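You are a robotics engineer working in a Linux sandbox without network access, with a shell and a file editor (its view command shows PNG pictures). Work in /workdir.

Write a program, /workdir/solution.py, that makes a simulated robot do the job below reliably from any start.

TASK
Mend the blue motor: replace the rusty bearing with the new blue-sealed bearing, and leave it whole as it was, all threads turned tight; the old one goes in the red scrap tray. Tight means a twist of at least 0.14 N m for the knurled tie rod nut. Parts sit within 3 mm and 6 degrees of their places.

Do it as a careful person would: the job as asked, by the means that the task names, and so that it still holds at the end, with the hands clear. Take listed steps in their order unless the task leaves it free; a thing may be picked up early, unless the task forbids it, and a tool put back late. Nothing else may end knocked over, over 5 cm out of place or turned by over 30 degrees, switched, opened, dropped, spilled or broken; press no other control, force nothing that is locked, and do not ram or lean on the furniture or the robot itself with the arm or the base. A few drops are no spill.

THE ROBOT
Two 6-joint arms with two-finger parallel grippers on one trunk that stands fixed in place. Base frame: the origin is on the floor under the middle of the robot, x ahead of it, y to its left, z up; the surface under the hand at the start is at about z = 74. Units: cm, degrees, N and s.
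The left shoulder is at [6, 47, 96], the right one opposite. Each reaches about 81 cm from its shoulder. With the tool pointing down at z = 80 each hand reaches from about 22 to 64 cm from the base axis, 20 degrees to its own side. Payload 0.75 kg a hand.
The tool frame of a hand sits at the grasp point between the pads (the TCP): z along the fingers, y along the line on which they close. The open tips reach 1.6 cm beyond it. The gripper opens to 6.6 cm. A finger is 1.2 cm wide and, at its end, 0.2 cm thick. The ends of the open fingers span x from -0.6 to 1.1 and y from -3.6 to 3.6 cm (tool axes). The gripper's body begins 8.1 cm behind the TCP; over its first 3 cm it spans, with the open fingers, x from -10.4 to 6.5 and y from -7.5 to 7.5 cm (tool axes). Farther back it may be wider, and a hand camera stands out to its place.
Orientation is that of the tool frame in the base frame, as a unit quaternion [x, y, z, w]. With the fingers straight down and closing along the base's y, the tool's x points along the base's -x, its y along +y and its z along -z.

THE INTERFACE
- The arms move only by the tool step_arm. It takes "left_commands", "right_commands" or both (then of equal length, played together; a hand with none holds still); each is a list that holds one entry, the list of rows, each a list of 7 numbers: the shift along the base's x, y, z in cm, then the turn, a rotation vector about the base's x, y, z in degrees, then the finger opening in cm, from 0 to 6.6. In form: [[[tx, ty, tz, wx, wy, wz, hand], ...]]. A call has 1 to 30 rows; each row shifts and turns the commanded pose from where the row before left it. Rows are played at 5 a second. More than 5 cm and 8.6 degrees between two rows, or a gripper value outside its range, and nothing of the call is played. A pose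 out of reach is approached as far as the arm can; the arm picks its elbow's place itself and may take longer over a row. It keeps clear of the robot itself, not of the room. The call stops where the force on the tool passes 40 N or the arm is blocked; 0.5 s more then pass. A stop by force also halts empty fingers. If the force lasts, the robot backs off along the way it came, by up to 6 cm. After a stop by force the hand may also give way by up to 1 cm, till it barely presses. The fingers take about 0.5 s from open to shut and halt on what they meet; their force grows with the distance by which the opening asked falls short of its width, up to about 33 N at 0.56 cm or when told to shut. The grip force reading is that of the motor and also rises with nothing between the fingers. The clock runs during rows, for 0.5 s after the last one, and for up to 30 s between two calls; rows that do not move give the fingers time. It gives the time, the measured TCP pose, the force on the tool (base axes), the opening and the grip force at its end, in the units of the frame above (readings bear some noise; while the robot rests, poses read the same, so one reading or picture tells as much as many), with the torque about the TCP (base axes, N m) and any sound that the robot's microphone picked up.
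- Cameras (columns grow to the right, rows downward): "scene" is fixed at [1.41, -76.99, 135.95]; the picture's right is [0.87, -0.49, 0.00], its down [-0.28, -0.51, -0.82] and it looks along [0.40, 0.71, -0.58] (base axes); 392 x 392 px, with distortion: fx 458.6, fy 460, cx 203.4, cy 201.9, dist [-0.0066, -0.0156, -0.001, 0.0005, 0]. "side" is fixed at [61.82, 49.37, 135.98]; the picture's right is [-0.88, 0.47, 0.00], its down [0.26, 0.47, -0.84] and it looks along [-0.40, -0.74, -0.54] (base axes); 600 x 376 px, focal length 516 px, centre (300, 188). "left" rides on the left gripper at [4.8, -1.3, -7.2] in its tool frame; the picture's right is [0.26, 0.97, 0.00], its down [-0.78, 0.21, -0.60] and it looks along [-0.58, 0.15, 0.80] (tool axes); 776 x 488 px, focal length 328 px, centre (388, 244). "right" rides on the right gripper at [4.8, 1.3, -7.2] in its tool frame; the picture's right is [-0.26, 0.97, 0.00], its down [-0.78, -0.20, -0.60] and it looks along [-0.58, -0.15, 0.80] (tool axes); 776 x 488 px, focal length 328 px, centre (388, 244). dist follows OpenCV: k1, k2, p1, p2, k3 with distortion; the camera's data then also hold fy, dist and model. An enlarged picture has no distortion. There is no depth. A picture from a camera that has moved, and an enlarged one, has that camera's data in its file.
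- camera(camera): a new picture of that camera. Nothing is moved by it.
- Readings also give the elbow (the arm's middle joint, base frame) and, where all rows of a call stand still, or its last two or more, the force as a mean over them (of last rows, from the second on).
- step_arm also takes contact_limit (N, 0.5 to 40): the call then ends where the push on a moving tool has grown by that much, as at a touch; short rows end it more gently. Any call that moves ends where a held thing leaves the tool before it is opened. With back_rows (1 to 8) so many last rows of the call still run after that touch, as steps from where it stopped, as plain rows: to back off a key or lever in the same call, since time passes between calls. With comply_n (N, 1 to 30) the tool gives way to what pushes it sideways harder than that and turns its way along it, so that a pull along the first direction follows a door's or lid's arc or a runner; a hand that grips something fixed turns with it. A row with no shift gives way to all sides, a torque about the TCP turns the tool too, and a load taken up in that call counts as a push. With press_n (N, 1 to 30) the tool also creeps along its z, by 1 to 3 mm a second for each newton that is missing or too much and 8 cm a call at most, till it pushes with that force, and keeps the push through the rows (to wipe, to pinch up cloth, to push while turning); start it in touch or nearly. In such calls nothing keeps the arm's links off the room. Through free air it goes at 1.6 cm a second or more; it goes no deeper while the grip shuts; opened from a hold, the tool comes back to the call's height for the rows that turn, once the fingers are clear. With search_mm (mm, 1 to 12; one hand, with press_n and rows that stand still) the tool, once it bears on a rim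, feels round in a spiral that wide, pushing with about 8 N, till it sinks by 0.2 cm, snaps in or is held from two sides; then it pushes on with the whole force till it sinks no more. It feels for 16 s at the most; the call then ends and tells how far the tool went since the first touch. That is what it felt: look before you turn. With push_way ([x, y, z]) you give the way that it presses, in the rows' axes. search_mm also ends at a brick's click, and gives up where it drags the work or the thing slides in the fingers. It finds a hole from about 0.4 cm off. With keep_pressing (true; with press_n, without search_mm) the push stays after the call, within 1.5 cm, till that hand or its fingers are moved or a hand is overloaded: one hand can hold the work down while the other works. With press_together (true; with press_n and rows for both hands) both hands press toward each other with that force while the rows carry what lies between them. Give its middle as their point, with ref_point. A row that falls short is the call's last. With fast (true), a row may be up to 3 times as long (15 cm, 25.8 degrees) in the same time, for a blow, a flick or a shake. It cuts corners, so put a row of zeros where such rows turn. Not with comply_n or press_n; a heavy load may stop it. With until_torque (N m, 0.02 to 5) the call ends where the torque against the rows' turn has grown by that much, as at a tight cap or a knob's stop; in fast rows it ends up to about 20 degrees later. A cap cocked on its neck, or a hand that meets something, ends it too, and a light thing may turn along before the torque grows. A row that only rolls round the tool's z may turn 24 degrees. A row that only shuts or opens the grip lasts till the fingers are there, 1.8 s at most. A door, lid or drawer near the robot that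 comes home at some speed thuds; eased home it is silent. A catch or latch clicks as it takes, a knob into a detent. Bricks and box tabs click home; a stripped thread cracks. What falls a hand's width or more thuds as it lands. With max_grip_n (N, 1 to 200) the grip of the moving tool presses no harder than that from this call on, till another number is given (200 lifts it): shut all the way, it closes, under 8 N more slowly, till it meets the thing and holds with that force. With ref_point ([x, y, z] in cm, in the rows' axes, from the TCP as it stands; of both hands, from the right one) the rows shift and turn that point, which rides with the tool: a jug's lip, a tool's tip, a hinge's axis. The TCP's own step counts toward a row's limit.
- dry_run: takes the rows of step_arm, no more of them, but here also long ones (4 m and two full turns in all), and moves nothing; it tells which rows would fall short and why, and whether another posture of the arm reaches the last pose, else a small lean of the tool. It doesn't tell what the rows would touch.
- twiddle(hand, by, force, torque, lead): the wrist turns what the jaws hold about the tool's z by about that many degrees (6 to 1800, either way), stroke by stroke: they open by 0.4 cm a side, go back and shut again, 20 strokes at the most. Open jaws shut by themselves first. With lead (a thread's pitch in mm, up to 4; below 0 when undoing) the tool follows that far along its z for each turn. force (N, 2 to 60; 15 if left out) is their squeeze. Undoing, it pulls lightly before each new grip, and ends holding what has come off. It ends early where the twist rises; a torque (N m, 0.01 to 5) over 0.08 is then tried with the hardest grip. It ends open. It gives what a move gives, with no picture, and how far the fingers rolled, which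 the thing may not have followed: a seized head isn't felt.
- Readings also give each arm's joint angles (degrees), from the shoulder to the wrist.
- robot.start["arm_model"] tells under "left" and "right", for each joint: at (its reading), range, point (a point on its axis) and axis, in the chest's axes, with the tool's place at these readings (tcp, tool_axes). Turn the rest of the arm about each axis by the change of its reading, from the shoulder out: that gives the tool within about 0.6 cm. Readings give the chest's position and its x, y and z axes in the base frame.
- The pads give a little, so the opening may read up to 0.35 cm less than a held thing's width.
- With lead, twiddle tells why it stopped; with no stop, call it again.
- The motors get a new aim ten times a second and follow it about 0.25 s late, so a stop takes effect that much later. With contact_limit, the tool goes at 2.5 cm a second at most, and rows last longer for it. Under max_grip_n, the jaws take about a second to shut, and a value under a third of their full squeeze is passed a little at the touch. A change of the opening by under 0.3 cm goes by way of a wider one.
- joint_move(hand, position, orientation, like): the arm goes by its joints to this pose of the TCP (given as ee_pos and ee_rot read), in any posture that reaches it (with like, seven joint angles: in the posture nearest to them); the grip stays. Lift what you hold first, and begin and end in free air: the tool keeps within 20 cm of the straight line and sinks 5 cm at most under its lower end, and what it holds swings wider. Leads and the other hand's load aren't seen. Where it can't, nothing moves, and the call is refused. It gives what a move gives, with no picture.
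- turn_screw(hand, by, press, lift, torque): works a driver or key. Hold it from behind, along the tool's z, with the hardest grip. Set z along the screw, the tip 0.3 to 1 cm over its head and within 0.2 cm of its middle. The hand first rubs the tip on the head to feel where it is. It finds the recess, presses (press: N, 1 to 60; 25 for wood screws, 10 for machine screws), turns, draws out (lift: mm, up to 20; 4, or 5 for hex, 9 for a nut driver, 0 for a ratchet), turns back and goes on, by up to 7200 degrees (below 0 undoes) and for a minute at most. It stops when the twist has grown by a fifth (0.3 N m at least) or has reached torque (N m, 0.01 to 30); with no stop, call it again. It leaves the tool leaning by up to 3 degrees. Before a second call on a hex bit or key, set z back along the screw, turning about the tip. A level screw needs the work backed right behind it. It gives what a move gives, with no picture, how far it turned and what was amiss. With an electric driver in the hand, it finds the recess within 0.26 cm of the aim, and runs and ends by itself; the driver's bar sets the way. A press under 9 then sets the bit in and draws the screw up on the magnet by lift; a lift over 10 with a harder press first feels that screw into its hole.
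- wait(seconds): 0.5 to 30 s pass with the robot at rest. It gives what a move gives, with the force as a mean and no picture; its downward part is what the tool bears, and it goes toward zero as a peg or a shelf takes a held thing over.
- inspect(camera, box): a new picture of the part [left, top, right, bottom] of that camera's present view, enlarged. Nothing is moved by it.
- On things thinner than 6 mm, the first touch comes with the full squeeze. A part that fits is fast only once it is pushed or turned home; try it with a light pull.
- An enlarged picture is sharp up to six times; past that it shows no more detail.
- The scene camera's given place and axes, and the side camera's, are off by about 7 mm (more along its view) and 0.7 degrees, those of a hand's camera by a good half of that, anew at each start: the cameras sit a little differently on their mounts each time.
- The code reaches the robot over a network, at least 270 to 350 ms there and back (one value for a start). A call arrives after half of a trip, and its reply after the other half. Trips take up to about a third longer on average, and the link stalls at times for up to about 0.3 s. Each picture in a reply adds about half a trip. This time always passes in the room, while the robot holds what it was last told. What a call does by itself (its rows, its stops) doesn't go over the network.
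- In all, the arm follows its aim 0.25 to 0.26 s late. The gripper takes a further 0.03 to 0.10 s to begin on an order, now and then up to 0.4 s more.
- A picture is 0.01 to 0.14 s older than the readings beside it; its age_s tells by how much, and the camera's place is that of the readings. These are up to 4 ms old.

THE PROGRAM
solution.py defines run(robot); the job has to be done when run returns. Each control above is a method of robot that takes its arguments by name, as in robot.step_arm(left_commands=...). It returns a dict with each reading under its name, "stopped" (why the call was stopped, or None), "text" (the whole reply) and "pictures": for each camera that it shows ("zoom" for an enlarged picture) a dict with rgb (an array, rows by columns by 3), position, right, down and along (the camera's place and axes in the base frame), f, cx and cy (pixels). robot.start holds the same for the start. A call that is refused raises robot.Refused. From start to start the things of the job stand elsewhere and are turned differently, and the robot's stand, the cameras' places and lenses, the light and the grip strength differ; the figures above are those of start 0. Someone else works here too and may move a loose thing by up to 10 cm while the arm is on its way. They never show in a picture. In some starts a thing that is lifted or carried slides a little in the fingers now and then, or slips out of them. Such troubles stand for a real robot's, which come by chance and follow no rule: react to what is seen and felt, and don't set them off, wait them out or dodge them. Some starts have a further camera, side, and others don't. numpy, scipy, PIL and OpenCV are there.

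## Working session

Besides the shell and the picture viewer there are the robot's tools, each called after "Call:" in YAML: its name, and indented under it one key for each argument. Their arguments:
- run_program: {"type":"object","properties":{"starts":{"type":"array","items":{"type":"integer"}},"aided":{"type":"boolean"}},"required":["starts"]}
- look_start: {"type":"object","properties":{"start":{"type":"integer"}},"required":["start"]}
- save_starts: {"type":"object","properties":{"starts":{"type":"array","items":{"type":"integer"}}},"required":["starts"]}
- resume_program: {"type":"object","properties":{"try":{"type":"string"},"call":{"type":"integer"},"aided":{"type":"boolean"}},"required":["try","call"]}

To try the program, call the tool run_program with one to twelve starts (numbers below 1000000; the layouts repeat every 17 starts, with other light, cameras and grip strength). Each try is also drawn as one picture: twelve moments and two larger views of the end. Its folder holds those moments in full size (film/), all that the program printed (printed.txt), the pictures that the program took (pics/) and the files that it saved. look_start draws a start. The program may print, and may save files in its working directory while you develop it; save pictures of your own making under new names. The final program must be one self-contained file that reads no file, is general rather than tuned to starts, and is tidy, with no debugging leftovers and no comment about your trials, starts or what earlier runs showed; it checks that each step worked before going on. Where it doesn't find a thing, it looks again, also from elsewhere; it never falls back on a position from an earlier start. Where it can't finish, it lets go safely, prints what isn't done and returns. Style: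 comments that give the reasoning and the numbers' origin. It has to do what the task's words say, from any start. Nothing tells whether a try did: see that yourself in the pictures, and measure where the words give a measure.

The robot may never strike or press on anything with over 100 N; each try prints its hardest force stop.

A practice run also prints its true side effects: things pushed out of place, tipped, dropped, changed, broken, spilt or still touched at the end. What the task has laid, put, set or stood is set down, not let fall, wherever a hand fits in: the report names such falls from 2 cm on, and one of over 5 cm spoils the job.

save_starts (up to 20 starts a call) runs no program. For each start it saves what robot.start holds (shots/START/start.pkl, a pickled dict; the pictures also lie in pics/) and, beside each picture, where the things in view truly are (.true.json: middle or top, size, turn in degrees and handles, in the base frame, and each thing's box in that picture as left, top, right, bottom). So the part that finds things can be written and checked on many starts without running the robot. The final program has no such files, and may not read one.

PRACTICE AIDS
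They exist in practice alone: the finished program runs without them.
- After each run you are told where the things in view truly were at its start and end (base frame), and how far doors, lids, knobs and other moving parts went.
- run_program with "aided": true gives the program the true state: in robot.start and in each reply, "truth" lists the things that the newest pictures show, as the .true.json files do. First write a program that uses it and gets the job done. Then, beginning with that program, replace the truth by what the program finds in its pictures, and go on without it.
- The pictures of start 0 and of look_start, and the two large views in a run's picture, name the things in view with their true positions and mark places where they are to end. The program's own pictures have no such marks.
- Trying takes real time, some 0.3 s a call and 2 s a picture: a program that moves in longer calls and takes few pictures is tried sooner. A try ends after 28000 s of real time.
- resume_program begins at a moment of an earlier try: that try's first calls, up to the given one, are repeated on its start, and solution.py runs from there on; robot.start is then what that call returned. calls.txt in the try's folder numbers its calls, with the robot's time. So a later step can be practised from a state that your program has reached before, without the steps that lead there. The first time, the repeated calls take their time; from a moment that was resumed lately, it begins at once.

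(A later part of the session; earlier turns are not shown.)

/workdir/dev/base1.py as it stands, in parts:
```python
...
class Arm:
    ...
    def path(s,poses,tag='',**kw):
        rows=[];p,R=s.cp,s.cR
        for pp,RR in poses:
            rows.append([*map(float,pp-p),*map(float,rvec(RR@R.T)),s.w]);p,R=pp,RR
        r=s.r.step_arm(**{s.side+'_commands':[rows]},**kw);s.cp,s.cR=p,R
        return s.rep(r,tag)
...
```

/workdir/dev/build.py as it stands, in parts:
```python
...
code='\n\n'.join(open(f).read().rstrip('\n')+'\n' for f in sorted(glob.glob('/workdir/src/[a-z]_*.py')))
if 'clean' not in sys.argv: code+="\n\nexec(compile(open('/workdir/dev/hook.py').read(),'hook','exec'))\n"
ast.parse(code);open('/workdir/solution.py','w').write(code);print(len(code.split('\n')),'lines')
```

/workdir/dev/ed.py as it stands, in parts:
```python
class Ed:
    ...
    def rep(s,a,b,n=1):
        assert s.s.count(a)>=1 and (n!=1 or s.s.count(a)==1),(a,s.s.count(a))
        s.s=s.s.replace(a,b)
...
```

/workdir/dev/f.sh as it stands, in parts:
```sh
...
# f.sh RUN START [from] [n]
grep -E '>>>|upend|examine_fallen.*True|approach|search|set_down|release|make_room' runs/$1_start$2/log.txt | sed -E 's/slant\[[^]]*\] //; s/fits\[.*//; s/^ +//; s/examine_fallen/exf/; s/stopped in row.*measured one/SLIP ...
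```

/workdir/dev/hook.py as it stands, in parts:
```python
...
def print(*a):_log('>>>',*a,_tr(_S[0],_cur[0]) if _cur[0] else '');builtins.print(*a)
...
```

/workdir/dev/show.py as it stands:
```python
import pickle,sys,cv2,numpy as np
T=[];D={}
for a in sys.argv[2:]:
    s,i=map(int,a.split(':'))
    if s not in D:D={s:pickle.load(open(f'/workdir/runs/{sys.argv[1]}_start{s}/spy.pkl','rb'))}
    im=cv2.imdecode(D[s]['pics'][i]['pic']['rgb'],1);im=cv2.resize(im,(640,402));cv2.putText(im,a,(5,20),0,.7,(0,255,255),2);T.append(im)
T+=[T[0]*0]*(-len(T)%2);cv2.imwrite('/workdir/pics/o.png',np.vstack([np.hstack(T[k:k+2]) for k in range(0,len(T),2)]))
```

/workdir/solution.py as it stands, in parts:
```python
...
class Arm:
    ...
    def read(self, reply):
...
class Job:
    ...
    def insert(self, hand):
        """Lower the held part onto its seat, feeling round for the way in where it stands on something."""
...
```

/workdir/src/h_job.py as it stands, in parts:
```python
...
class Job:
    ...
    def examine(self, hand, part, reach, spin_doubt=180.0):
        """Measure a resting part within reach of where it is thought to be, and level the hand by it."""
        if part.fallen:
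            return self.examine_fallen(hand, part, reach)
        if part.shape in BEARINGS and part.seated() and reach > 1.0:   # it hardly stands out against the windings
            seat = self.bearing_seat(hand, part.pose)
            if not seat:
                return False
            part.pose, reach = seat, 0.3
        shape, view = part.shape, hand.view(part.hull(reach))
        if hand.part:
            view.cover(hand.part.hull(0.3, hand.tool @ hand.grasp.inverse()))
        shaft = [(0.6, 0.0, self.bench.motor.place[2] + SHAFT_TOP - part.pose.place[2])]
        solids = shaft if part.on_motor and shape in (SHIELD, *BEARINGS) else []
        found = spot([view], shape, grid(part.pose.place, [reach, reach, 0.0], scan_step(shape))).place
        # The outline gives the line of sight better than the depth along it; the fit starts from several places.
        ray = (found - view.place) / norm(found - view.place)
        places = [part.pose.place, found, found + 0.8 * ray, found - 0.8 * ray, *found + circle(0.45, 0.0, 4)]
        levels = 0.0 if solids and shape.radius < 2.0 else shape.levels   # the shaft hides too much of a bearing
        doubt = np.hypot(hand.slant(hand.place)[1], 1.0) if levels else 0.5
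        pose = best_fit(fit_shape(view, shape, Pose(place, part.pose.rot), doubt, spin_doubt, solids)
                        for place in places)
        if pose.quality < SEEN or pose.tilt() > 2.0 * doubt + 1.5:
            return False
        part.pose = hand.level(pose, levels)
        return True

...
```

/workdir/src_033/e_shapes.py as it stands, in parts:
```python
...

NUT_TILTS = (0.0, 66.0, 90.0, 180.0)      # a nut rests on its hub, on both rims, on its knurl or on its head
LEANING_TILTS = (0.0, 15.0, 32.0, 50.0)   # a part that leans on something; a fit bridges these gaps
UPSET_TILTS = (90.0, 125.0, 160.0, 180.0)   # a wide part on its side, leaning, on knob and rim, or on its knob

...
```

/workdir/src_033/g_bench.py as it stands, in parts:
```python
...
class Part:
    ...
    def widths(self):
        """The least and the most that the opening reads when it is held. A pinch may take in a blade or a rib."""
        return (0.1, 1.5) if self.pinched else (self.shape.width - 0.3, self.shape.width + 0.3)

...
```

View /workdir/pics/o.png

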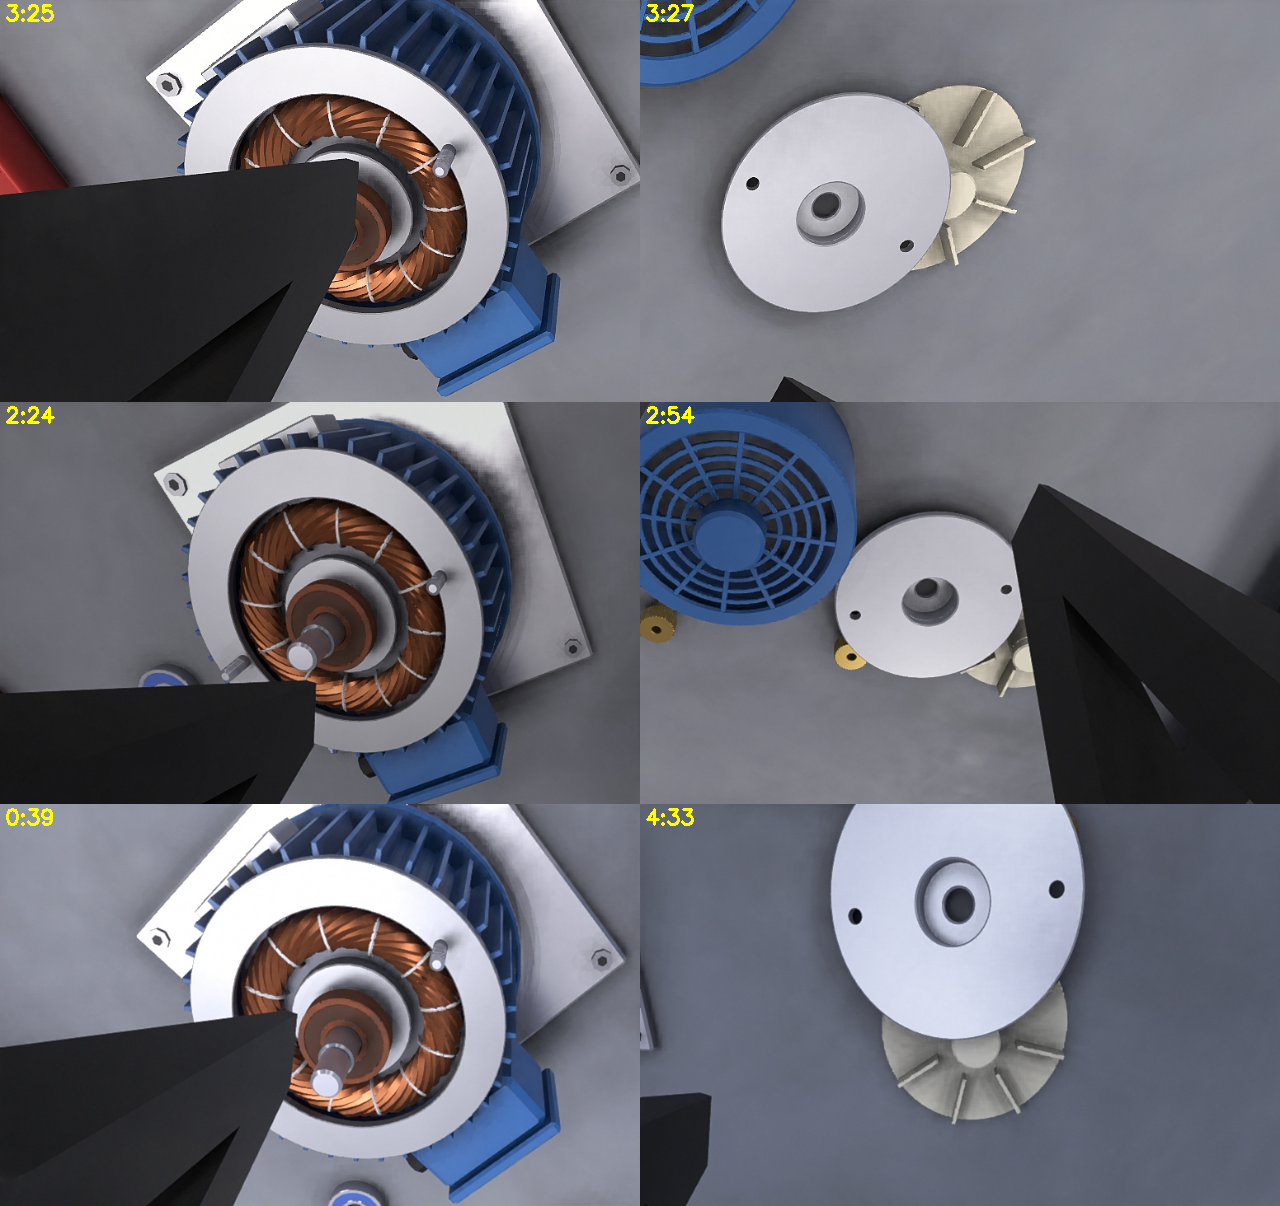

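```bash
cd /workdir && grep -E '>>>|upend|examine_fallen.*True|approach|make_room| ! ' runs/034_start2/log.txt | sed -E 's/slant\[[^]]*\] //; s/fits\[.*//; s/^ +//; s/examine_fallen/exf/; s/the readings are from.*//' | cut -c1-175 | tail -n 32
```

```text
[292 t704] upend [end shield]
[295 t708] exf end shield -> True [21.35 35.42 75.94] y-147.2 t178.9 q0.87 T[22.3, 35.2, 75.0] y-48.0 t180 pic88 
[299 t717] exf end shield -> True [21.46 35.4  75.97] y-147.2 t178.7 q0.97 T[22.3, 35.2, 75.0] y-48.0 t180 pic89 
! 300 stopped in row 5 (left hand): the force on the tool passed its limit at 41 N (
>>> Trying to remove the end shield: the left arm was stopped: stopped in row 5 (left hand): the force on the tool passed its limit at 41 N (
[303 t729] upend [end shield]
[306 t734] exf end shield -> True [21.33 35.55 75.92] y-147.2 t179.3 q0.85 T[22.1, 35.0, 75.0] y-46.0 t180 pic90 
! 308 stopped in row 3 (left hand): the force on the tool passed its limit at 40 N (
>>> Trying to remove the end shield: the left arm was stopped: stopped in row 3 (left hand): the force on the tool passed its limit at 40 N (
[311 t749] upend [end shield]
[333 t796] exf end shield -> True [22.08 35.47 75.95] y-121.2 t177.6 q0.72 T[22.1, 35.0, 75.0] y-46.0 t180 pic103 
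[333 t796] approach end shield -> False 
[333 t796] upend [end shield]
[337 t816] exf end shield -> True [21.16 35.33 75.92] y-121.2 t178.9 q0.88 T[22.1, 35.0, 75.0] y-46.0 t180 pic104 
[341 t825] approach end shield -> False 
[341 t825] upend [end shield]
[358 t861] exf end shield -> True [22.42 35.49 76.17] y-2.1 t176.7 q0.71 T[22.1, 35.0, 75.0] y-46.0 t180 pic114 
[358 t861] approach end shield -> False 
[358 t861] upend [end shield]
[382 t924] exf end shield -> True [22.49 35.29 75.58] y105.0 t134.5 q0.73 T[22.1, 35.0, 75.0] y-46.0 t180 pic127 
[382 t924] approach end shield -> False 
[382 t924] upend [end shield]
[382 t924] make_room [end shield]
>>> Trying to remove the end shield: no hand gets at the end shield T[22.1, 35.0, 75.0] y-46.0 t180
[384 t939] upend [end shield]
[384 t939] make_room [end shield]
>>> Trying to remove the end shield: no hand gets at the end shield T[22.1, 35.0, 75.0] y-46.0 t180
[386 t943] upend [end shield]
[386 t943] make_room [end shield]
>>> Trying to remove the end shield: no hand gets at the end shield T[22.1, 35.0, 75.0] y-46.0 t180
>>> Giving up: can't remove the end shield T[22.1, 35.0, 75.0] y-46.0 t180
>>> Not done: scrap the rusty bearing, fit the new bearing, fit the end shield, fit the nut, fit the nut, fit the fan, fit the cowl, remove the end shield, remove the end shie
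```

```bash
cd /workdir && grep -E '>>>|upend|examine_fallen.*True|approach|make_room| ! ' runs/034_start2/log.txt | sed -E 's/slant\[[^]]*\] //; s/fits\[.*//; s/^ +//; s/examine_fallen/exf/; s/the readings are from.*//' | cut -c1-175 | tail -n 44 | head -12; awk '$1>=286 && $1<=310' runs/034_start2/spy.txt | cut -c1-200; python3 dev/show.py 034 2:88 2:89
```

```text
[213 t514] approach end shield -> True roll -64 lean 45.9 stretch 33.0 miss [-0.05 -0.01 -0.06]
[234 t558] exf end shield -> True [47.6  52.47 73.79] y-166.9 t0.7 q0.87 T[47.5, 52.4, 75.0] y-166.0 t0 pic59 
>>> RECOVERED end shield T[47.5, 52.4, 75.0] y-166.0 t0
[236 t564] exf end shield -> True [47.53 52.34 73.94] y-168.0 t0.5 q0.86 T[47.5, 52.4, 75.0] y-166.0 t0 pic60 
[240 t573] approach end shield -> True roll 19 lean 0.4 stretch 42.0 miss [ 0.04 -0.02  0.  ]
>>> TOSS end shield ([22.4, 35.5, 75.0], 180)
[281 t664] exf end shield -> True [22.38 35.81 75.9 ] y-147.2 t178.8 q0.87 T[22.4, 35.5, 75.0] y-46.0 t180 pic85 
[281 t664] upend [end shield]
[285 t685] exf end shield -> True [21.33 35.52 76.  ] y-147.2 t178.8 q0.87 T[22.4, 35.5, 75.0] y-46.0 t180 pic86 
[287 t690] exf end shield -> True [21.5  35.47 76.03] y-147.2 t178.6 q0.93 T[22.4, 35.5, 75.0] y-46.0 t180 pic87 
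! 289 stopped in row 3 (left hand): the force on the tool passed its limit at 41 N (
>>> Trying to remove the end shield: the left arm was stopped: stopped in row 3 (left hand): the force on the tool passed its limit at 41 N (
286 l t690.4 n6 [-3.16, -4.2, -3.88, -2.29, -0.16, -0.26] 2.4  -> [24.87, 41.59, 77.71] F[2.2, 1.0, 3.9] Tz-0.12 w2.36 g0.0   T[22.4, 35.5, 75.0] y-46.0 t180
287 inspect {'camera': 'left', 'box': [33, 0, 623, 371]} pic87
288 l t694.9 n5 [-0.58, -1.43, -1.32, 0.0, 0.36, 0.09] 2.4  -> [24.69, 40.61, 77.08] F[1.3, 11.6, 34.3] Tz-0.04 w2.07 g0.0   T[22.4, 35.4, 75.0] y-49.0 t180
289 l t696.4 n3 [-0.32, -0.17, -0.23, 0.23, 0.62, -0.21] 2.4  -> [24.51, 40.41, 77.19] F[-0.2, 0.7, 8.5] Tz-0.04 w2.23 g0.1 stopped in row 3 (left hand): the force on the tool passed its limit at 41 N
290 l t697.5 n0  joint_move  -> [24.54, 40.43, 77.16] F[3.2, 0.4, 0.7] Tz-0.01 w2.01 g0.5   T[22.4, 35.2, 75.1] y-49.0 t179
291 l t699.1 n4 [0.0, 0.0, 0.0, 0.0, 0.0, 0.0] 2.4  -> [24.5, 40.37, 77.25] F[1.71, 1.14, 4.02] Tz-0.05 w2.37 g0.1   T[22.3, 35.2, 75.0] y-49.0 t179
292 l t703.6 n18 [0.08, -0.13, 22.2, 0.32, -1.11, -0.27] 2.4  -> [24.3, 40.16, 98.87] F[0.9, 0.1, -4.2] Tz0.03 w2.42 g0.0   T[22.3, 35.2, 75.0] y-48.0 t180
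293 l t706.3 n9 [5.2, 3.61, -12.8, 1.78, 0.42, -16.86] 2.4  -> [29.25, 43.87, 86.5] F[-4.2, -0.9, 2.8] Tz0.03 w2.42 g0.0   T[22.3, 35.2, 75.0] y-48.0 t180
294 l t708.4 n6 [0.04, 0.01, -5.7, -0.36, 0.05, 0.72] 2.4  -> [29.3, 43.81, 80.9] F[-3.3, -0.3, 2.7] Tz-0.12 w2.42 g0.0   T[22.3, 35.2, 75.0] y-48.0 t180
295 inspect {'camera': 'left', 'box': [146, 0, 604, 288]} pic88
296 l t713.9 n6 [-3.76, -3.59, -3.63, 0.12, 0.29, -0.34] 2.4  -> [26.13, 40.23, 77.37] F[3.1, 1.3, 7.6] Tz-0.13 w2.33 g0.0   T[22.3, 35.2, 75.0] y-48.0 t180
297 l t715.3 n3 [0.66, 0.46, 0.41, 0.52, -1.5, 0.43] 2.4  -> [26.18, 40.4, 77.38] F[0.6, -1.6, -1.4] Tz0.09 w2.35 g0.1   T[22.3, 35.2, 75.0] y-48.0 t180
298 l t716.8 n3 [0.2, -0.08, 0.2, -0.14, -0.3, -0.42] 2.4  -> [26.26, 40.5, 77.52] F[1.2, 0.8, -4.7] Tz0.04 w2.42 g0.0   T[22.3, 35.2, 75.0] y-48.0 t180
299 inspect {'camera': 'left', 'box': [62, 0, 578, 324]} pic89
300 l t721.3 n5 [-1.72, -1.48, -1.73, -0.3, 1.56, 0.02] 2.4  -> [25.83, 39.7, 77.16] F[1.7, -0.4, 6.7] Tz-0.04 w2.31 g0.1 stopped in row 5 (left hand): the force on the tool passed its limit at 41 N (
301 l t722.9 n0  joint_move  -> [25.84, 39.68, 77.18] F[2.7, 1.4, -2.6] Tz-0.01 w2.07 g0.2   T[22.2, 35.0, 75.0] y-49.0 t179
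302 l t724.6 n4 [0.0, 0.0, 0.0, 0.0, 0.0, 0.0] 2.4  -> [25.83, 39.64, 77.23] F[2.35, 0.52, 0.78] Tz-0.05 w2.46 g0.1   T[22.2, 35.1, 75.0] y-48.0 t180
303 l t729.1 n18 [-0.1, -0.17, 22.26, 0.41, -0.89, -0.25] 2.4  -> [25.63, 39.46, 98.95] F[1.1, 0.7, -3.9] Tz0.04 w2.44 g0.2   T[22.1, 35.0, 75.0] y-46.0 t180
304 l t731.9 n9 [5.85, 1.86, -12.78, 0.34, -0.0, -17.33] 2.4  -> [31.17, 41.28, 86.87] F[-4.9, 0.3, 1.4] Tz0.02 w2.44 g0.1   T[22.1, 35.0, 75.0] y-46.0 t180
305 l t733.9 n6 [0.09, 0.16, -5.73, -0.34, 0.1, 0.87] 2.4  -> [31.3, 41.47, 81.05] F[-5.1, 0.1, 2.6] Tz-0.07 w2.44 g0.0   T[22.1, 35.0, 75.0] y-46.0 t180
306 inspect {'camera': 'left', 'box': [152, 0, 646, 310]} pic90
307 l t739.5 n6 [-4.5, -2.55, -3.63, 0.4, 0.3, -0.59] 2.4  -> [28.08, 39.38, 78.36] F[11.6, 7.8, 33.4] Tz-0.08 w2.18 g0.1   T[22.1, 35.0, 75.0] y-46.0 t180
308 l t741.2 n3 [-0.54, -0.01, -0.19, 0.3, 0.98, -0.5] 2.4  -> [27.93, 39.26, 78.49] F[0.0, -0.1, 6.2] Tz-0.02 w2.34 g0.1 stopped in row 3 (left hand): the force on the tool passed its limit at 40 N (
309 l t742.8 n0  joint_move  -> [27.77, 39.17, 78.49] F[-1.0, -0.3, -0.2] Tz0.1 w2.1 g0.2   T[22.1, 35.0, 75.0] y-46.0 t180
310 l t744.5 n4 [0.0, 0.0, 0.0, 0.0, 0.0, 0.0] 2.4  -> [27.76, 39.17, 78.49] F[-0.8, 0.14, 1.71] Tz0.05 w2.4 g0.0   T[22.1, 35.0, 75.0] y-46.0 t180
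```

View /workdir/pics/o.png

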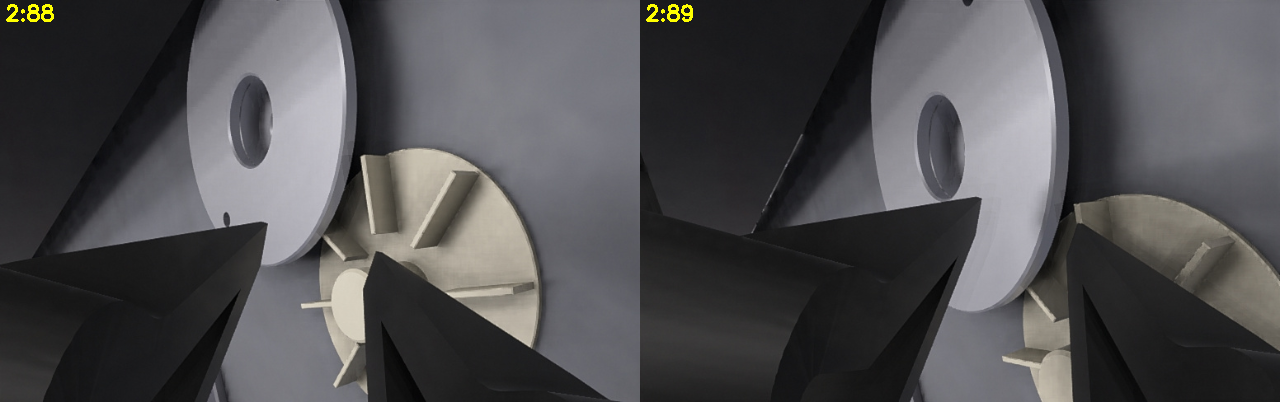

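```bash
cd /workdir && : > dev/mode.txt && python3 - <<'EOF'
import sys
sys.path.insert(0,'/workdir/dev')
from ed import Ed
with Ed('src/e_shapes.py') as e:
    e.rep("""NUT_TILTS = (0.0, 66.0, 90.0, 180.0)      # a nut rests on its hub, on both rims, on its knurl or on its head
LEANING_TILTS = (0.0, 15.0, 32.0, 50.0)   # a part that leans on something; a fit bridges these gaps
""","""NUT_TILTS = (0.0, 66.0, 90.0, 180.0)        # a nut rests on its hub, on both rims, on its knurl or on its head
LEANING_TILTS = (0.0, 15.0, 32.0, 50.0)     # a part that leans on something; a fit bridges these gaps
""")
with Ed('src/g_bench.py') as e:
    e.rep("""        \"\"\"The least and the most that the opening reads when it is held. A pinch may take in a blade or a rib.\"\"\"
""","""        \"\"\"The least and the most that the opening reads when it is held.\"\"\"
        # Empty fingers read 0 and an edge 0.2 to 0.6, but a pinch may take in a blade or a rib as well.
""")
EOF
python3 dev/build.py clean; awk 'length>120{print FILENAME": "FNR}' solution.py
python3 - <<'EOF'
import ast,collections,re
s=open('/workdir/solution.py').read();t=ast.parse(s)
c=collections.Counter(re.findall(r'[A-Za-z_]\w*',re.sub(r'#.*','',s)))
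for n in ast.walk(t):
    if isinstance(n,(ast.FunctionDef,ast.ClassDef)) and c[n.name]<2:print('unused',n.name)
    if isinstance(n,ast.Name) and isinstance(n.ctx,ast.Store) and c[n.id]<2:print('unused',n.id)
    if isinstance(n,ast.Attribute) and isinstance(n.ctx,ast.Store) and c[n.attr]<2:print('unused attr',n.attr)
    if isinstance(n,ast.FunctionDef):
        used={x.id for x in ast.walk(n) if isinstance(x,ast.Name) and isinstance(x.ctx,ast.Load)}
        for a in n.args.args:
            if a.arg not in used and a.arg!='self':print('unused arg',n.name,a.arg)
        for x in ast.walk(n):
            if isinstance(x,ast.Name) and isinstance(x.ctx,ast.Store) and x.id not in used and x.id!='_':print('unused local',n.name,x.id)
EOF
grep -n -i -E '\b(trial|trials|start [0-9]|starts|run [0-9]|runs|practice|debug)\b' solution.py; python3 dev/build.py
```

```text
1794 lines
unused __matmul__
894:# The robot's own platform reaches to this x and z, as far as its dry runs keep the hands off it.
1032:WRIST_FRICTION = 0.04   # what the twist reads with a nut that runs freely
1237:        # The outline gives the line of sight better than the depth along it; the fit starts from several places.
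1298:            trial = copy(part)
1299:            trial.pose, trial.on_motor, trial.fallen = guess, on_motor, fallen
1300:            if self.examine(hand, trial, reach) and trial.pose.quality > SURE:
1301:                part.pose, part.on_motor, part.fallen = trial.pose, on_motor, fallen
1797 lines
```

Call:
run_program:
  starts: [150,151,152,153,154,155,156,157,162,163,164,166]
  aided: true

```text
start 150: the program ran to its end; ended at 524 s after 244 calls; force stops 0; side effects: none; picture: runs/035_start150/film.png
truly, at the start (base frame, cm): blue-sealed bearing middle [24.0, 21.0, 74.5], turned -1.0 degrees; end shield middle [37.0, 15.0, 85.0], turned -90.0 degrees; cream fan middle [37.0, 15.0, 88.3], turned -90.0 degrees; blue fan cowl middle [37.0, 15.0, 87.5], turned -90.0 degrees; scrap top [33.1, -8.4, 74.4], turned 162.0 degrees; red scrap tray middle [33.1, -8.4, 75.5], turned 162.0 degrees; leaflet middle [64.2, -11.3, 87.3], turned -75.0 degrees
truly, at the end (base frame, cm): blue-sealed bearing middle [25.9, 14.2, 74.5], turned 22.0 degrees; end shield middle [55.0, 21.0, 75.0], turned 59.0 degrees; knurled tie rod nut middle [38.8, 43.6, 75.0], turned -81.0 degrees; knurled tie rod nut middle [44.9, 45.4, 75.0], turned -49.0 degrees; cream fan middle [33.0, 33.2, 75.3], turned -63.0 degrees; blue fan cowl middle [47.1, 31.5, 77.9], turned -62.0 degrees; rusty bearing middle [33.7, -9.0, 74.9], turned -144.0 degrees; scrap top [33.1, -8.4, 74.4], turned 162.0 degrees; red scrap tray middle [33.1, -8.4, 75.5], turned 162.0 degrees
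Trying to remove the nut: the left arm was stopped: stopped in row 5 (left hand): the held thing left the tool; the commanded pose is now the measured one
Trying to fit the new bearing: no hand gets at the new bearing
Trying to fit the new bearing: no hand gets at the new bearing
Trying to fit the new bearing: no hand gets at the new bearing
Trying to fit the new bearing: no hand gets at the new bearing
Trying to fit the new bearing: no hand gets at the new bearing
Trying to fit the new bearing: no hand gets at the new bearing
Giving up: can't fit the new bearing
Not done: fit the new bearing, fit the end shield, fit the nut, fit the nut, fit the fan, fit the cowl.

start 151: the program ran to its end; ended at 1025 s after 503 calls; force stops 0; side effects: none; picture: runs/035_start151/film.png
truly, at the start (base frame, cm): blue-sealed bearing middle [27.5, -11.4, 74.5], turned 151.0 degrees; end shield middle [37.0, 5.0, 85.0], turned -90.0 degrees; knurled tie rod nut middle [37.0, 0.5, 85.6], turned -90.0 degrees; cream fan middle [37.0, 5.0, 88.3], turned -90.0 degrees; blue fan cowl middle [37.0, 5.0, 87.5], turned -90.0 degrees; scrap top [38.7, -13.5, 74.4], turned 82.0 degrees; red scrap tray middle [38.7, -13.5, 75.5], turned 82.0 degrees
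truly, at the end (base frame, cm): blue-sealed bearing middle [37.0, 5.0, 84.9], turned 108.0 degrees; end shield middle [37.1, 5.0, 85.0], turned -90.0 degrees; knurled tie rod nut middle [37.0, 9.5, 85.6], turned -54.0 degrees; knurled tie rod nut middle [37.0, 0.5, 85.6], turned -69.0 degrees; cream fan middle [37.0, 5.0, 88.3], turned -90.0 degrees; blue fan cowl middle [37.0, 5.0, 87.5], turned -91.0 degrees; rusty bearing middle [39.0, -13.1, 74.9], turned -155.0 degrees; scrap top [38.7, -13.5, 74.4], turned 82.0 degrees; red scrap tray middle [38.7, -13.5, 75.5], turned 82.0 degrees; leaflet middle [64.3, -27.1, 87.3], turned -73.0 degrees
The motor is mended.

start 152: the program ran to its end; ended at 1078 s after 547 calls; force stops 0; side effects: none; picture: runs/035_start152/film.png
truly, at the start (base frame, cm): blue-sealed bearing middle [41.0, -4.0, 74.5], turned 106.0 degrees; cream fan middle [47.0, 10.0, 88.3], turned -90.0 degrees; blue fan cowl middle [47.0, 10.0, 87.5], turned -90.0 degrees; scrap top [41.3, -16.7, 74.4], turned 167.0 degrees; red scrap tray middle [41.3, -16.7, 75.5], turned 167.0 degrees
truly, at the end (base frame, cm): blue-sealed bearing middle [47.0, 10.0, 84.9], turned 57.0 degrees; end shield middle [47.0, 10.0, 85.0], turned -90.0 degrees; knurled tie rod nut middle [47.0, 14.5, 85.6], turned 16.0 degrees; knurled tie rod nut middle [47.0, 5.5, 85.6], turned -93.0 degrees; cream fan middle [47.0, 10.0, 88.3], turned -90.0 degrees; blue fan cowl middle [47.0, 10.0, 87.5], turned -90.0 degrees; rusty bearing middle [41.2, -16.6, 74.9], turned -141.0 degrees; scrap top [41.3, -16.7, 74.4], turned 167.0 degrees; red scrap tray middle [41.3, -16.7, 75.5], turned 167.0 degrees
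The motor is mended.

start 153: the program ran to its end; ended at 1004 s after 473 calls; force stops 0; side effects: none; picture: runs/035_start153/film.png
truly, at the start (base frame, cm): blue-sealed bearing middle [46.6, -11.9, 74.5], turned -38.0 degrees; end shield middle [37.0, 0.0, 85.0], turned -90.0 degrees; cream fan middle [37.0, 0.0, 88.3], turned -90.0 degrees; blue fan cowl middle [37.0, 0.0, 87.5], turned -90.0 degrees; scrap top [32.5, -24.1, 74.4], turned 73.0 degrees; red scrap tray middle [32.5, -24.1, 75.5], turned 73.0 degrees; leaflet middle [64.3, -22.3, 87.3], turned -95.0 degrees
truly, at the end (base frame, cm): end shield middle [37.0, 0.0, 85.0], turned -90.0 degrees; knurled tie rod nut middle [37.0, 4.5, 85.6], turned -48.0 degrees; knurled tie rod nut middle [37.0, -4.5, 85.6], turned -82.0 degrees; cream fan middle [37.0, 0.0, 88.3], turned -90.0 degrees; blue fan cowl middle [37.0, 0.0, 87.5], turned -90.0 degrees; rusty bearing middle [32.9, -23.5, 74.9], turned -171.0 degrees; scrap top [32.7, -24.1, 74.4], turned 73.0 degrees; red scrap tray middle [32.7, -24.1, 75.5], turned 73.0 degrees; leaflet middle [64.3, -22.3, 87.3], turned -95.0 degrees
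The motor is mended.

start 154: the program ran to its end; ended at 1042 s after 512 calls; force stops 0; side effects: none; picture: runs/035_start154/film.png
truly, at the start (base frame, cm): blue-sealed bearing middle [41.8, -0.6, 74.5], turned 129.0 degrees; end shield middle [42.0, 15.0, 85.0], turned -90.0 degrees; knurled tie rod nut middle [42.0, 19.5, 85.6], turned -90.0 degrees; cream fan middle [42.0, 15.0, 88.3], turned -90.0 degrees; blue fan cowl middle [42.0, 15.0, 87.5], turned -90.0 degrees; scrap top [35.5, -13.6, 74.4], turned -121.0 degrees; red scrap tray middle [35.5, -13.6, 75.5], turned -121.0 degrees
truly, at the end (base frame, cm): blue-sealed bearing middle [42.0, 15.0, 84.9], turned 84.0 degrees; end shield middle [42.0, 15.0, 85.0], turned -90.0 degrees; knurled tie rod nut middle [42.0, 19.5, 85.6], turned -111.0 degrees; cream fan middle [42.0, 15.0, 88.3], turned -90.0 degrees; blue fan cowl middle [42.0, 15.0, 87.5], turned -90.0 degrees; rusty bearing middle [36.1, -13.5, 74.9], turned 56.0 degrees; scrap top [35.5, -13.6, 74.4], turned -121.0 degrees; red scrap tray middle [35.5, -13.6, 75.5], turned -121.0 degrees
Trying to fit the new bearing: the new bearing has left the fingers
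Trying to fit the new bearing: the left arm was stopped: stopped in row 1 (left hand): the held thing left the tool; the commanded pose is now the measured one
The motor is mended.

start 155: the program ran to its end; ended at 2200 s after 1172 calls; force stops 1, the hardest at 55 N; side effects: mo worn was dropped, not set down; picture: runs/035_start155/film.png
truly, at the start (base frame, cm): blue-sealed bearing middle [38.3, 0.1, 74.5], turned 3.0 degrees; end shield middle [37.0, 15.0, 85.0], turned -90.0 degrees; knurled tie rod nut middle [37.0, 10.5, 85.6], turned -90.0 degrees; cream fan middle [37.0, 15.0, 88.3], turned -90.0 degrees; blue fan cowl middle [37.0, 15.0, 87.5], turned -90.0 degrees; scrap top [33.8, -16.3, 74.4], turned -65.0 degrees; red scrap tray middle [33.8, -16.3, 75.5], turned -65.0 degrees
truly, at the end (base frame, cm): blue-sealed bearing middle [37.0, 15.0, 84.9], turned 136.0 degrees; end shield middle [37.0, 15.0, 85.0], turned -90.0 degrees; knurled tie rod nut middle [37.0, 19.5, 85.6], turned -48.0 degrees; knurled tie rod nut middle [37.0, 10.5, 85.6], turned -37.0 degrees; cream fan middle [37.0, 15.0, 88.3], turned -90.0 degrees; blue fan cowl middle [37.0, 15.0, 87.5], turned -90.0 degrees; rusty bearing middle [24.5, -0.9, 75.6], turned -87.0 degrees; scrap top [33.8, -16.3, 74.4], turned -65.0 degrees; red scrap tray middle [33.8, -16.3, 75.5], turned -65.0 degrees
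Trying to remove the end shield: the left arm was stopped: stopped in row 11 (left hand): the force on the tool passed its limit at 55 N (the readings are from after the stop); the commanded pose is now the measured one
Trying to scrap the rusty bearing: the left arm was stopped: stopped in row 11 (left hand): the held thing left the tool; the commanded pose is now the measured one
Trying to scrap the rusty bearing: the rusty bearing is nowhere to be seen
Trying to scrap the rusty bearing: the rusty bearing is nowhere to be seen
Trying to scrap the rusty bearing: the rusty bearing is nowhere to be seen
Trying to scrap the rusty bearing: the rusty bearing is nowhere to be seen
Trying to scrap the rusty bearing: the rusty bearing is nowhere to be seen
Not done: scrap the rusty bearing.

start 156: the program ran to its end; ended at 1005 s after 495 calls; force stops 0; side effects: none; picture: runs/035_start156/film.png
truly, at the start (base frame, cm): blue-sealed bearing middle [28.6, -4.4, 74.5], turned -165.0 degrees; cream fan middle [42.0, 0.0, 88.3], turned -90.0 degrees; blue fan cowl middle [42.0, 0.0, 87.5], turned -90.0 degrees; scrap top [32.2, -21.1, 74.4], turned -104.0 degrees; red scrap tray middle [32.2, -21.1, 75.5], turned -104.0 degrees
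truly, at the end (base frame, cm): blue-sealed bearing middle [42.0, 0.0, 84.9], turned 142.0 degrees; end shield middle [42.1, 0.0, 85.0], turned -90.0 degrees; knurled tie rod nut middle [42.0, 4.5, 85.6], turned -45.0 degrees; knurled tie rod nut middle [42.0, -4.5, 85.6], turned -72.0 degrees; cream fan middle [42.0, 0.0, 88.3], turned -90.0 degrees; blue fan cowl middle [42.0, 0.0, 87.5], turned -90.0 degrees; rusty bearing middle [31.6, -21.0, 74.9], turned -151.0 degrees; scrap top [32.2, -21.1, 74.4], turned -104.0 degrees; red scrap tray middle [32.2, -21.1, 75.5], turned -104.0 degrees
The motor is mended.

start 157: the program ran to its end; ended at 1091 s after 548 calls; force stops 0; side effects: none; picture: runs/035_start157/film.png
truly, at the start (base frame, cm): blue-sealed bearing middle [36.7, -2.2, 74.5], turned -157.0 degrees; cream fan middle [47.0, 10.0, 88.3], turned -90.0 degrees; blue fan cowl middle [47.0, 10.0, 87.5], turned -90.0 degrees; scrap top [50.3, -20.9, 74.4], turned -116.0 degrees; red scrap tray middle [50.3, -20.9, 75.5], turned -116.0 degrees
truly, at the end (base frame, cm): blue-sealed bearing middle [47.0, 10.0, 84.9], turned -162.0 degrees; end shield middle [47.0, 10.0, 85.0], turned -90.0 degrees; knurled tie rod nut middle [47.0, 14.5, 85.6], turned -50.0 degrees; cream fan middle [47.0, 10.0, 88.3], turned -90.0 degrees; blue fan cowl middle [47.0, 10.0, 87.5], turned -90.0 degrees; rusty bearing middle [49.9, -21.2, 74.9], turned 122.0 degrees; scrap top [50.3, -20.9, 74.4], turned -116.0 degrees; red scrap tray middle [50.3, -20.9, 75.5], turned -116.0 degrees
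Trying to scrap the rusty bearing: the left arm was stopped: stopped in row 11 (left hand): the held thing left the tool; the commanded pose is now the measured one
Trying to fit the end shield: the left arm was stopped: stopped in row 6 (left hand): the held thing left the tool; the commanded pose is now the measured one
The motor is mended.

start 162: the program ran to its end; ended at 1114 s after 532 calls; force stops 0; side effects: none; picture: runs/035_start162/film.png
truly, at the start (base frame, cm): blue-sealed bearing middle [43.5, -6.8, 74.5], turned 105.0 degrees; cream fan middle [47.0, 10.0, 88.3], turned -90.0 degrees; blue fan cowl middle [47.0, 10.0, 87.5], turned -90.0 degrees; scrap top [31.6, -17.0, 74.4], turned -102.0 degrees; red scrap tray middle [31.6, -17.0, 75.5], turned -102.0 degrees; red bus ring middle [35.0, 96.0, 76.8], turned -90.0 degrees
truly, at the end (base frame, cm): blue-sealed bearing middle [47.0, 10.0, 84.9], turned -121.0 degrees; end shield middle [47.1, 10.0, 85.0], turned -90.0 degrees; knurled tie rod nut middle [47.0, 14.5, 85.6], turned -43.0 degrees; knurled tie rod nut middle [47.0, 5.5, 85.6], turned -49.0 degrees; cream fan middle [47.0, 10.0, 88.3], turned -90.0 degrees; blue fan cowl middle [47.0, 10.0, 87.5], turned -90.0 degrees; rusty bearing middle [32.0, -16.7, 74.9], turned 131.0 degrees; scrap top [31.7, -16.8, 74.4], turned -102.0 degrees; red scrap tray middle [31.7, -16.8, 75.5], turned -102.0 degrees
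The motor is mended.

start 163: the program ran to its end; ended at 1096 s after 557 calls; force stops 1, the hardest at 40 N; side effects: none; picture: runs/035_start163/film.png
truly, at the start (base frame, cm): blue-sealed bearing middle [29.2, 12.2, 74.5], turned -115.0 degrees; cream fan middle [42.0, 5.0, 88.3], turned -90.0 degrees; blue fan cowl middle [42.0, 5.0, 87.5], turned -90.0 degrees; scrap top [36.8, -26.5, 74.4], turned -123.0 degrees; red scrap tray middle [36.8, -26.5, 75.5], turned -123.0 degrees
truly, at the end (base frame, cm): blue-sealed bearing middle [42.0, 5.0, 84.9], turned -41.0 degrees; end shield middle [42.0, 5.0, 85.0], turned -90.0 degrees; knurled tie rod nut middle [42.0, 9.5, 85.6], turned -49.0 degrees; cream fan middle [42.0, 5.0, 88.3], turned -90.0 degrees; blue fan cowl middle [42.0, 5.0, 87.5], turned -90.0 degrees; rusty bearing middle [36.2, -25.8, 74.9], turned 171.0 degrees; scrap top [36.9, -26.4, 74.4], turned -123.0 degrees; red scrap tray middle [36.9, -26.4, 75.5], turned -123.0 degrees
Trying to fit the nut: the left arm was stopped: stopped in row 17 (left hand): the force on the tool passed its limit at 40 N (the readings are from after the stop); the commanded pose is now the measured one
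The motor is mended.

start 164: the program ran to its end; ended at 1045 s after 514 calls; force stops 0; side effects: none; picture: runs/035_start164/film.png
truly, at the start (base frame, cm): blue-sealed bearing middle [25.2, 0.1, 74.5], turned -40.0 degrees; cream fan middle [42.0, 10.0, 88.3], turned -90.0 degrees; blue fan cowl middle [42.0, 10.0, 87.5], turned -90.0 degrees; scrap top [34.5, -13.2, 74.4], turned 58.0 degrees; red scrap tray middle [34.5, -13.2, 75.5], turned 58.0 degrees
truly, at the end (base frame, cm): end shield middle [42.0, 10.0, 85.0], turned -90.0 degrees; knurled tie rod nut middle [42.0, 14.5, 85.6], turned -122.0 degrees; cream fan middle [42.0, 10.0, 88.3], turned -90.0 degrees; blue fan cowl middle [42.0, 10.0, 87.5], turned -90.0 degrees; rusty bearing middle [34.6, -13.2, 74.9], turned 61.0 degrees; scrap top [34.5, -13.2, 74.4], turned 58.0 degrees; red scrap tray middle [34.5, -13.2, 75.5], turned 58.0 degrees; leaflet middle [64.2, -24.6, 87.3], turned -108.0 degrees
Trying to scrap the rusty bearing: this hand doesn't get at the scrap tray
The motor is mended.

start 166: the program ran to its end; ended at 466 s after 212 calls; force stops 0; side effects: none; picture: runs/035_start166/film.png
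truly, at the start (base frame, cm): blue-sealed bearing middle [46.0, 2.0, 74.5], turned -57.0 degrees; cream fan middle [42.0, 15.0, 88.3], turned -90.0 degrees; blue fan cowl middle [42.0, 15.0, 87.5], turned -90.0 degrees; scrap top [36.8, -9.5, 74.4], turned 22.0 degrees; red scrap tray middle [36.8, -9.5, 75.5], turned 22.0 degrees; leaflet middle [62.1, -20.3, 87.3], turned -83.0 degrees
truly, at the end (base frame, cm): blue-sealed bearing middle [46.0, 2.0, 74.5], turned -57.0 degrees; cream fan middle [34.2, 31.0, 75.3], turned -45.0 degrees; blue fan cowl middle [51.9, 31.2, 77.9], turned -60.0 degrees; rusty bearing middle [36.9, -9.4, 74.9], turned -111.0 degrees; scrap top [36.8, -9.5, 74.4], turned 22.0 degrees; red scrap tray middle [36.8, -9.5, 75.5], turned 22.0 degrees; leaflet middle [62.1, -20.3, 87.3], turned -83.0 degrees
Trying to fit the new bearing: no hand gets at the new bearing
Trying to fit the new bearing: no hand gets at the new bearing
Trying to fit the new bearing: no hand gets at the new bearing
Trying to fit the new bearing: no hand gets at the new bearing
Trying to fit the new bearing: no hand gets at the new bearing
Trying to fit the new bearing: no hand gets at the new bearing
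Giving up: can't fit the new bearing
Trying to withdraw the left hand: the left arm doesn't reach there
Trying to withdraw the left hand: the left arm doesn't reach there
Trying to withdraw the left hand: the left arm doesn't reach there
Not done: fit the new bearing, fit the end shield, fit the nut, fit the nut, fit the fan, fit the cowl.
```

```bash
cd /workdir; for s in 166 150; do echo "== $s"; sed -E 's/slant\[[^]]*\] //; s/fits\[.*//; s/^ +//; s/examine_fallen/exf/; s/stopped in row.*measured one/SLIP/' runs/035_start$s/log.txt | cut -c1-210 | (head -3; echo ...; grep -A28 'scrap \[' | head -42); done
```

```text
== 166
[0 t0] survey []
[6 t9] examine cowl -> True [41.94 15.3  83.74] y0.2 t0.0 q0.97 T[42.0, 15.0, 87.5] y-90.0 t0 pic2 
[19 t31] examine cowl -> True [41.41 15.65 83.44] y0.7 t0.0 q0.90 T[42.0, 15.0, 87.5] y-90.0 t0 pic7 
...
== 150
[0 t0] survey []
[6 t8] examine cowl -> True [36.87 15.99 83.7 ] y-0.2 t0.0 q0.97 T[37.0, 15.0, 87.5] y-90.0 t0 pic2 
[19 t30] examine cowl -> True [37.94 14.38 83.18] y-3.5 t0.0 q0.89 T[37.0, 15.0, 87.5] y-90.0 t0 pic7 
...
```

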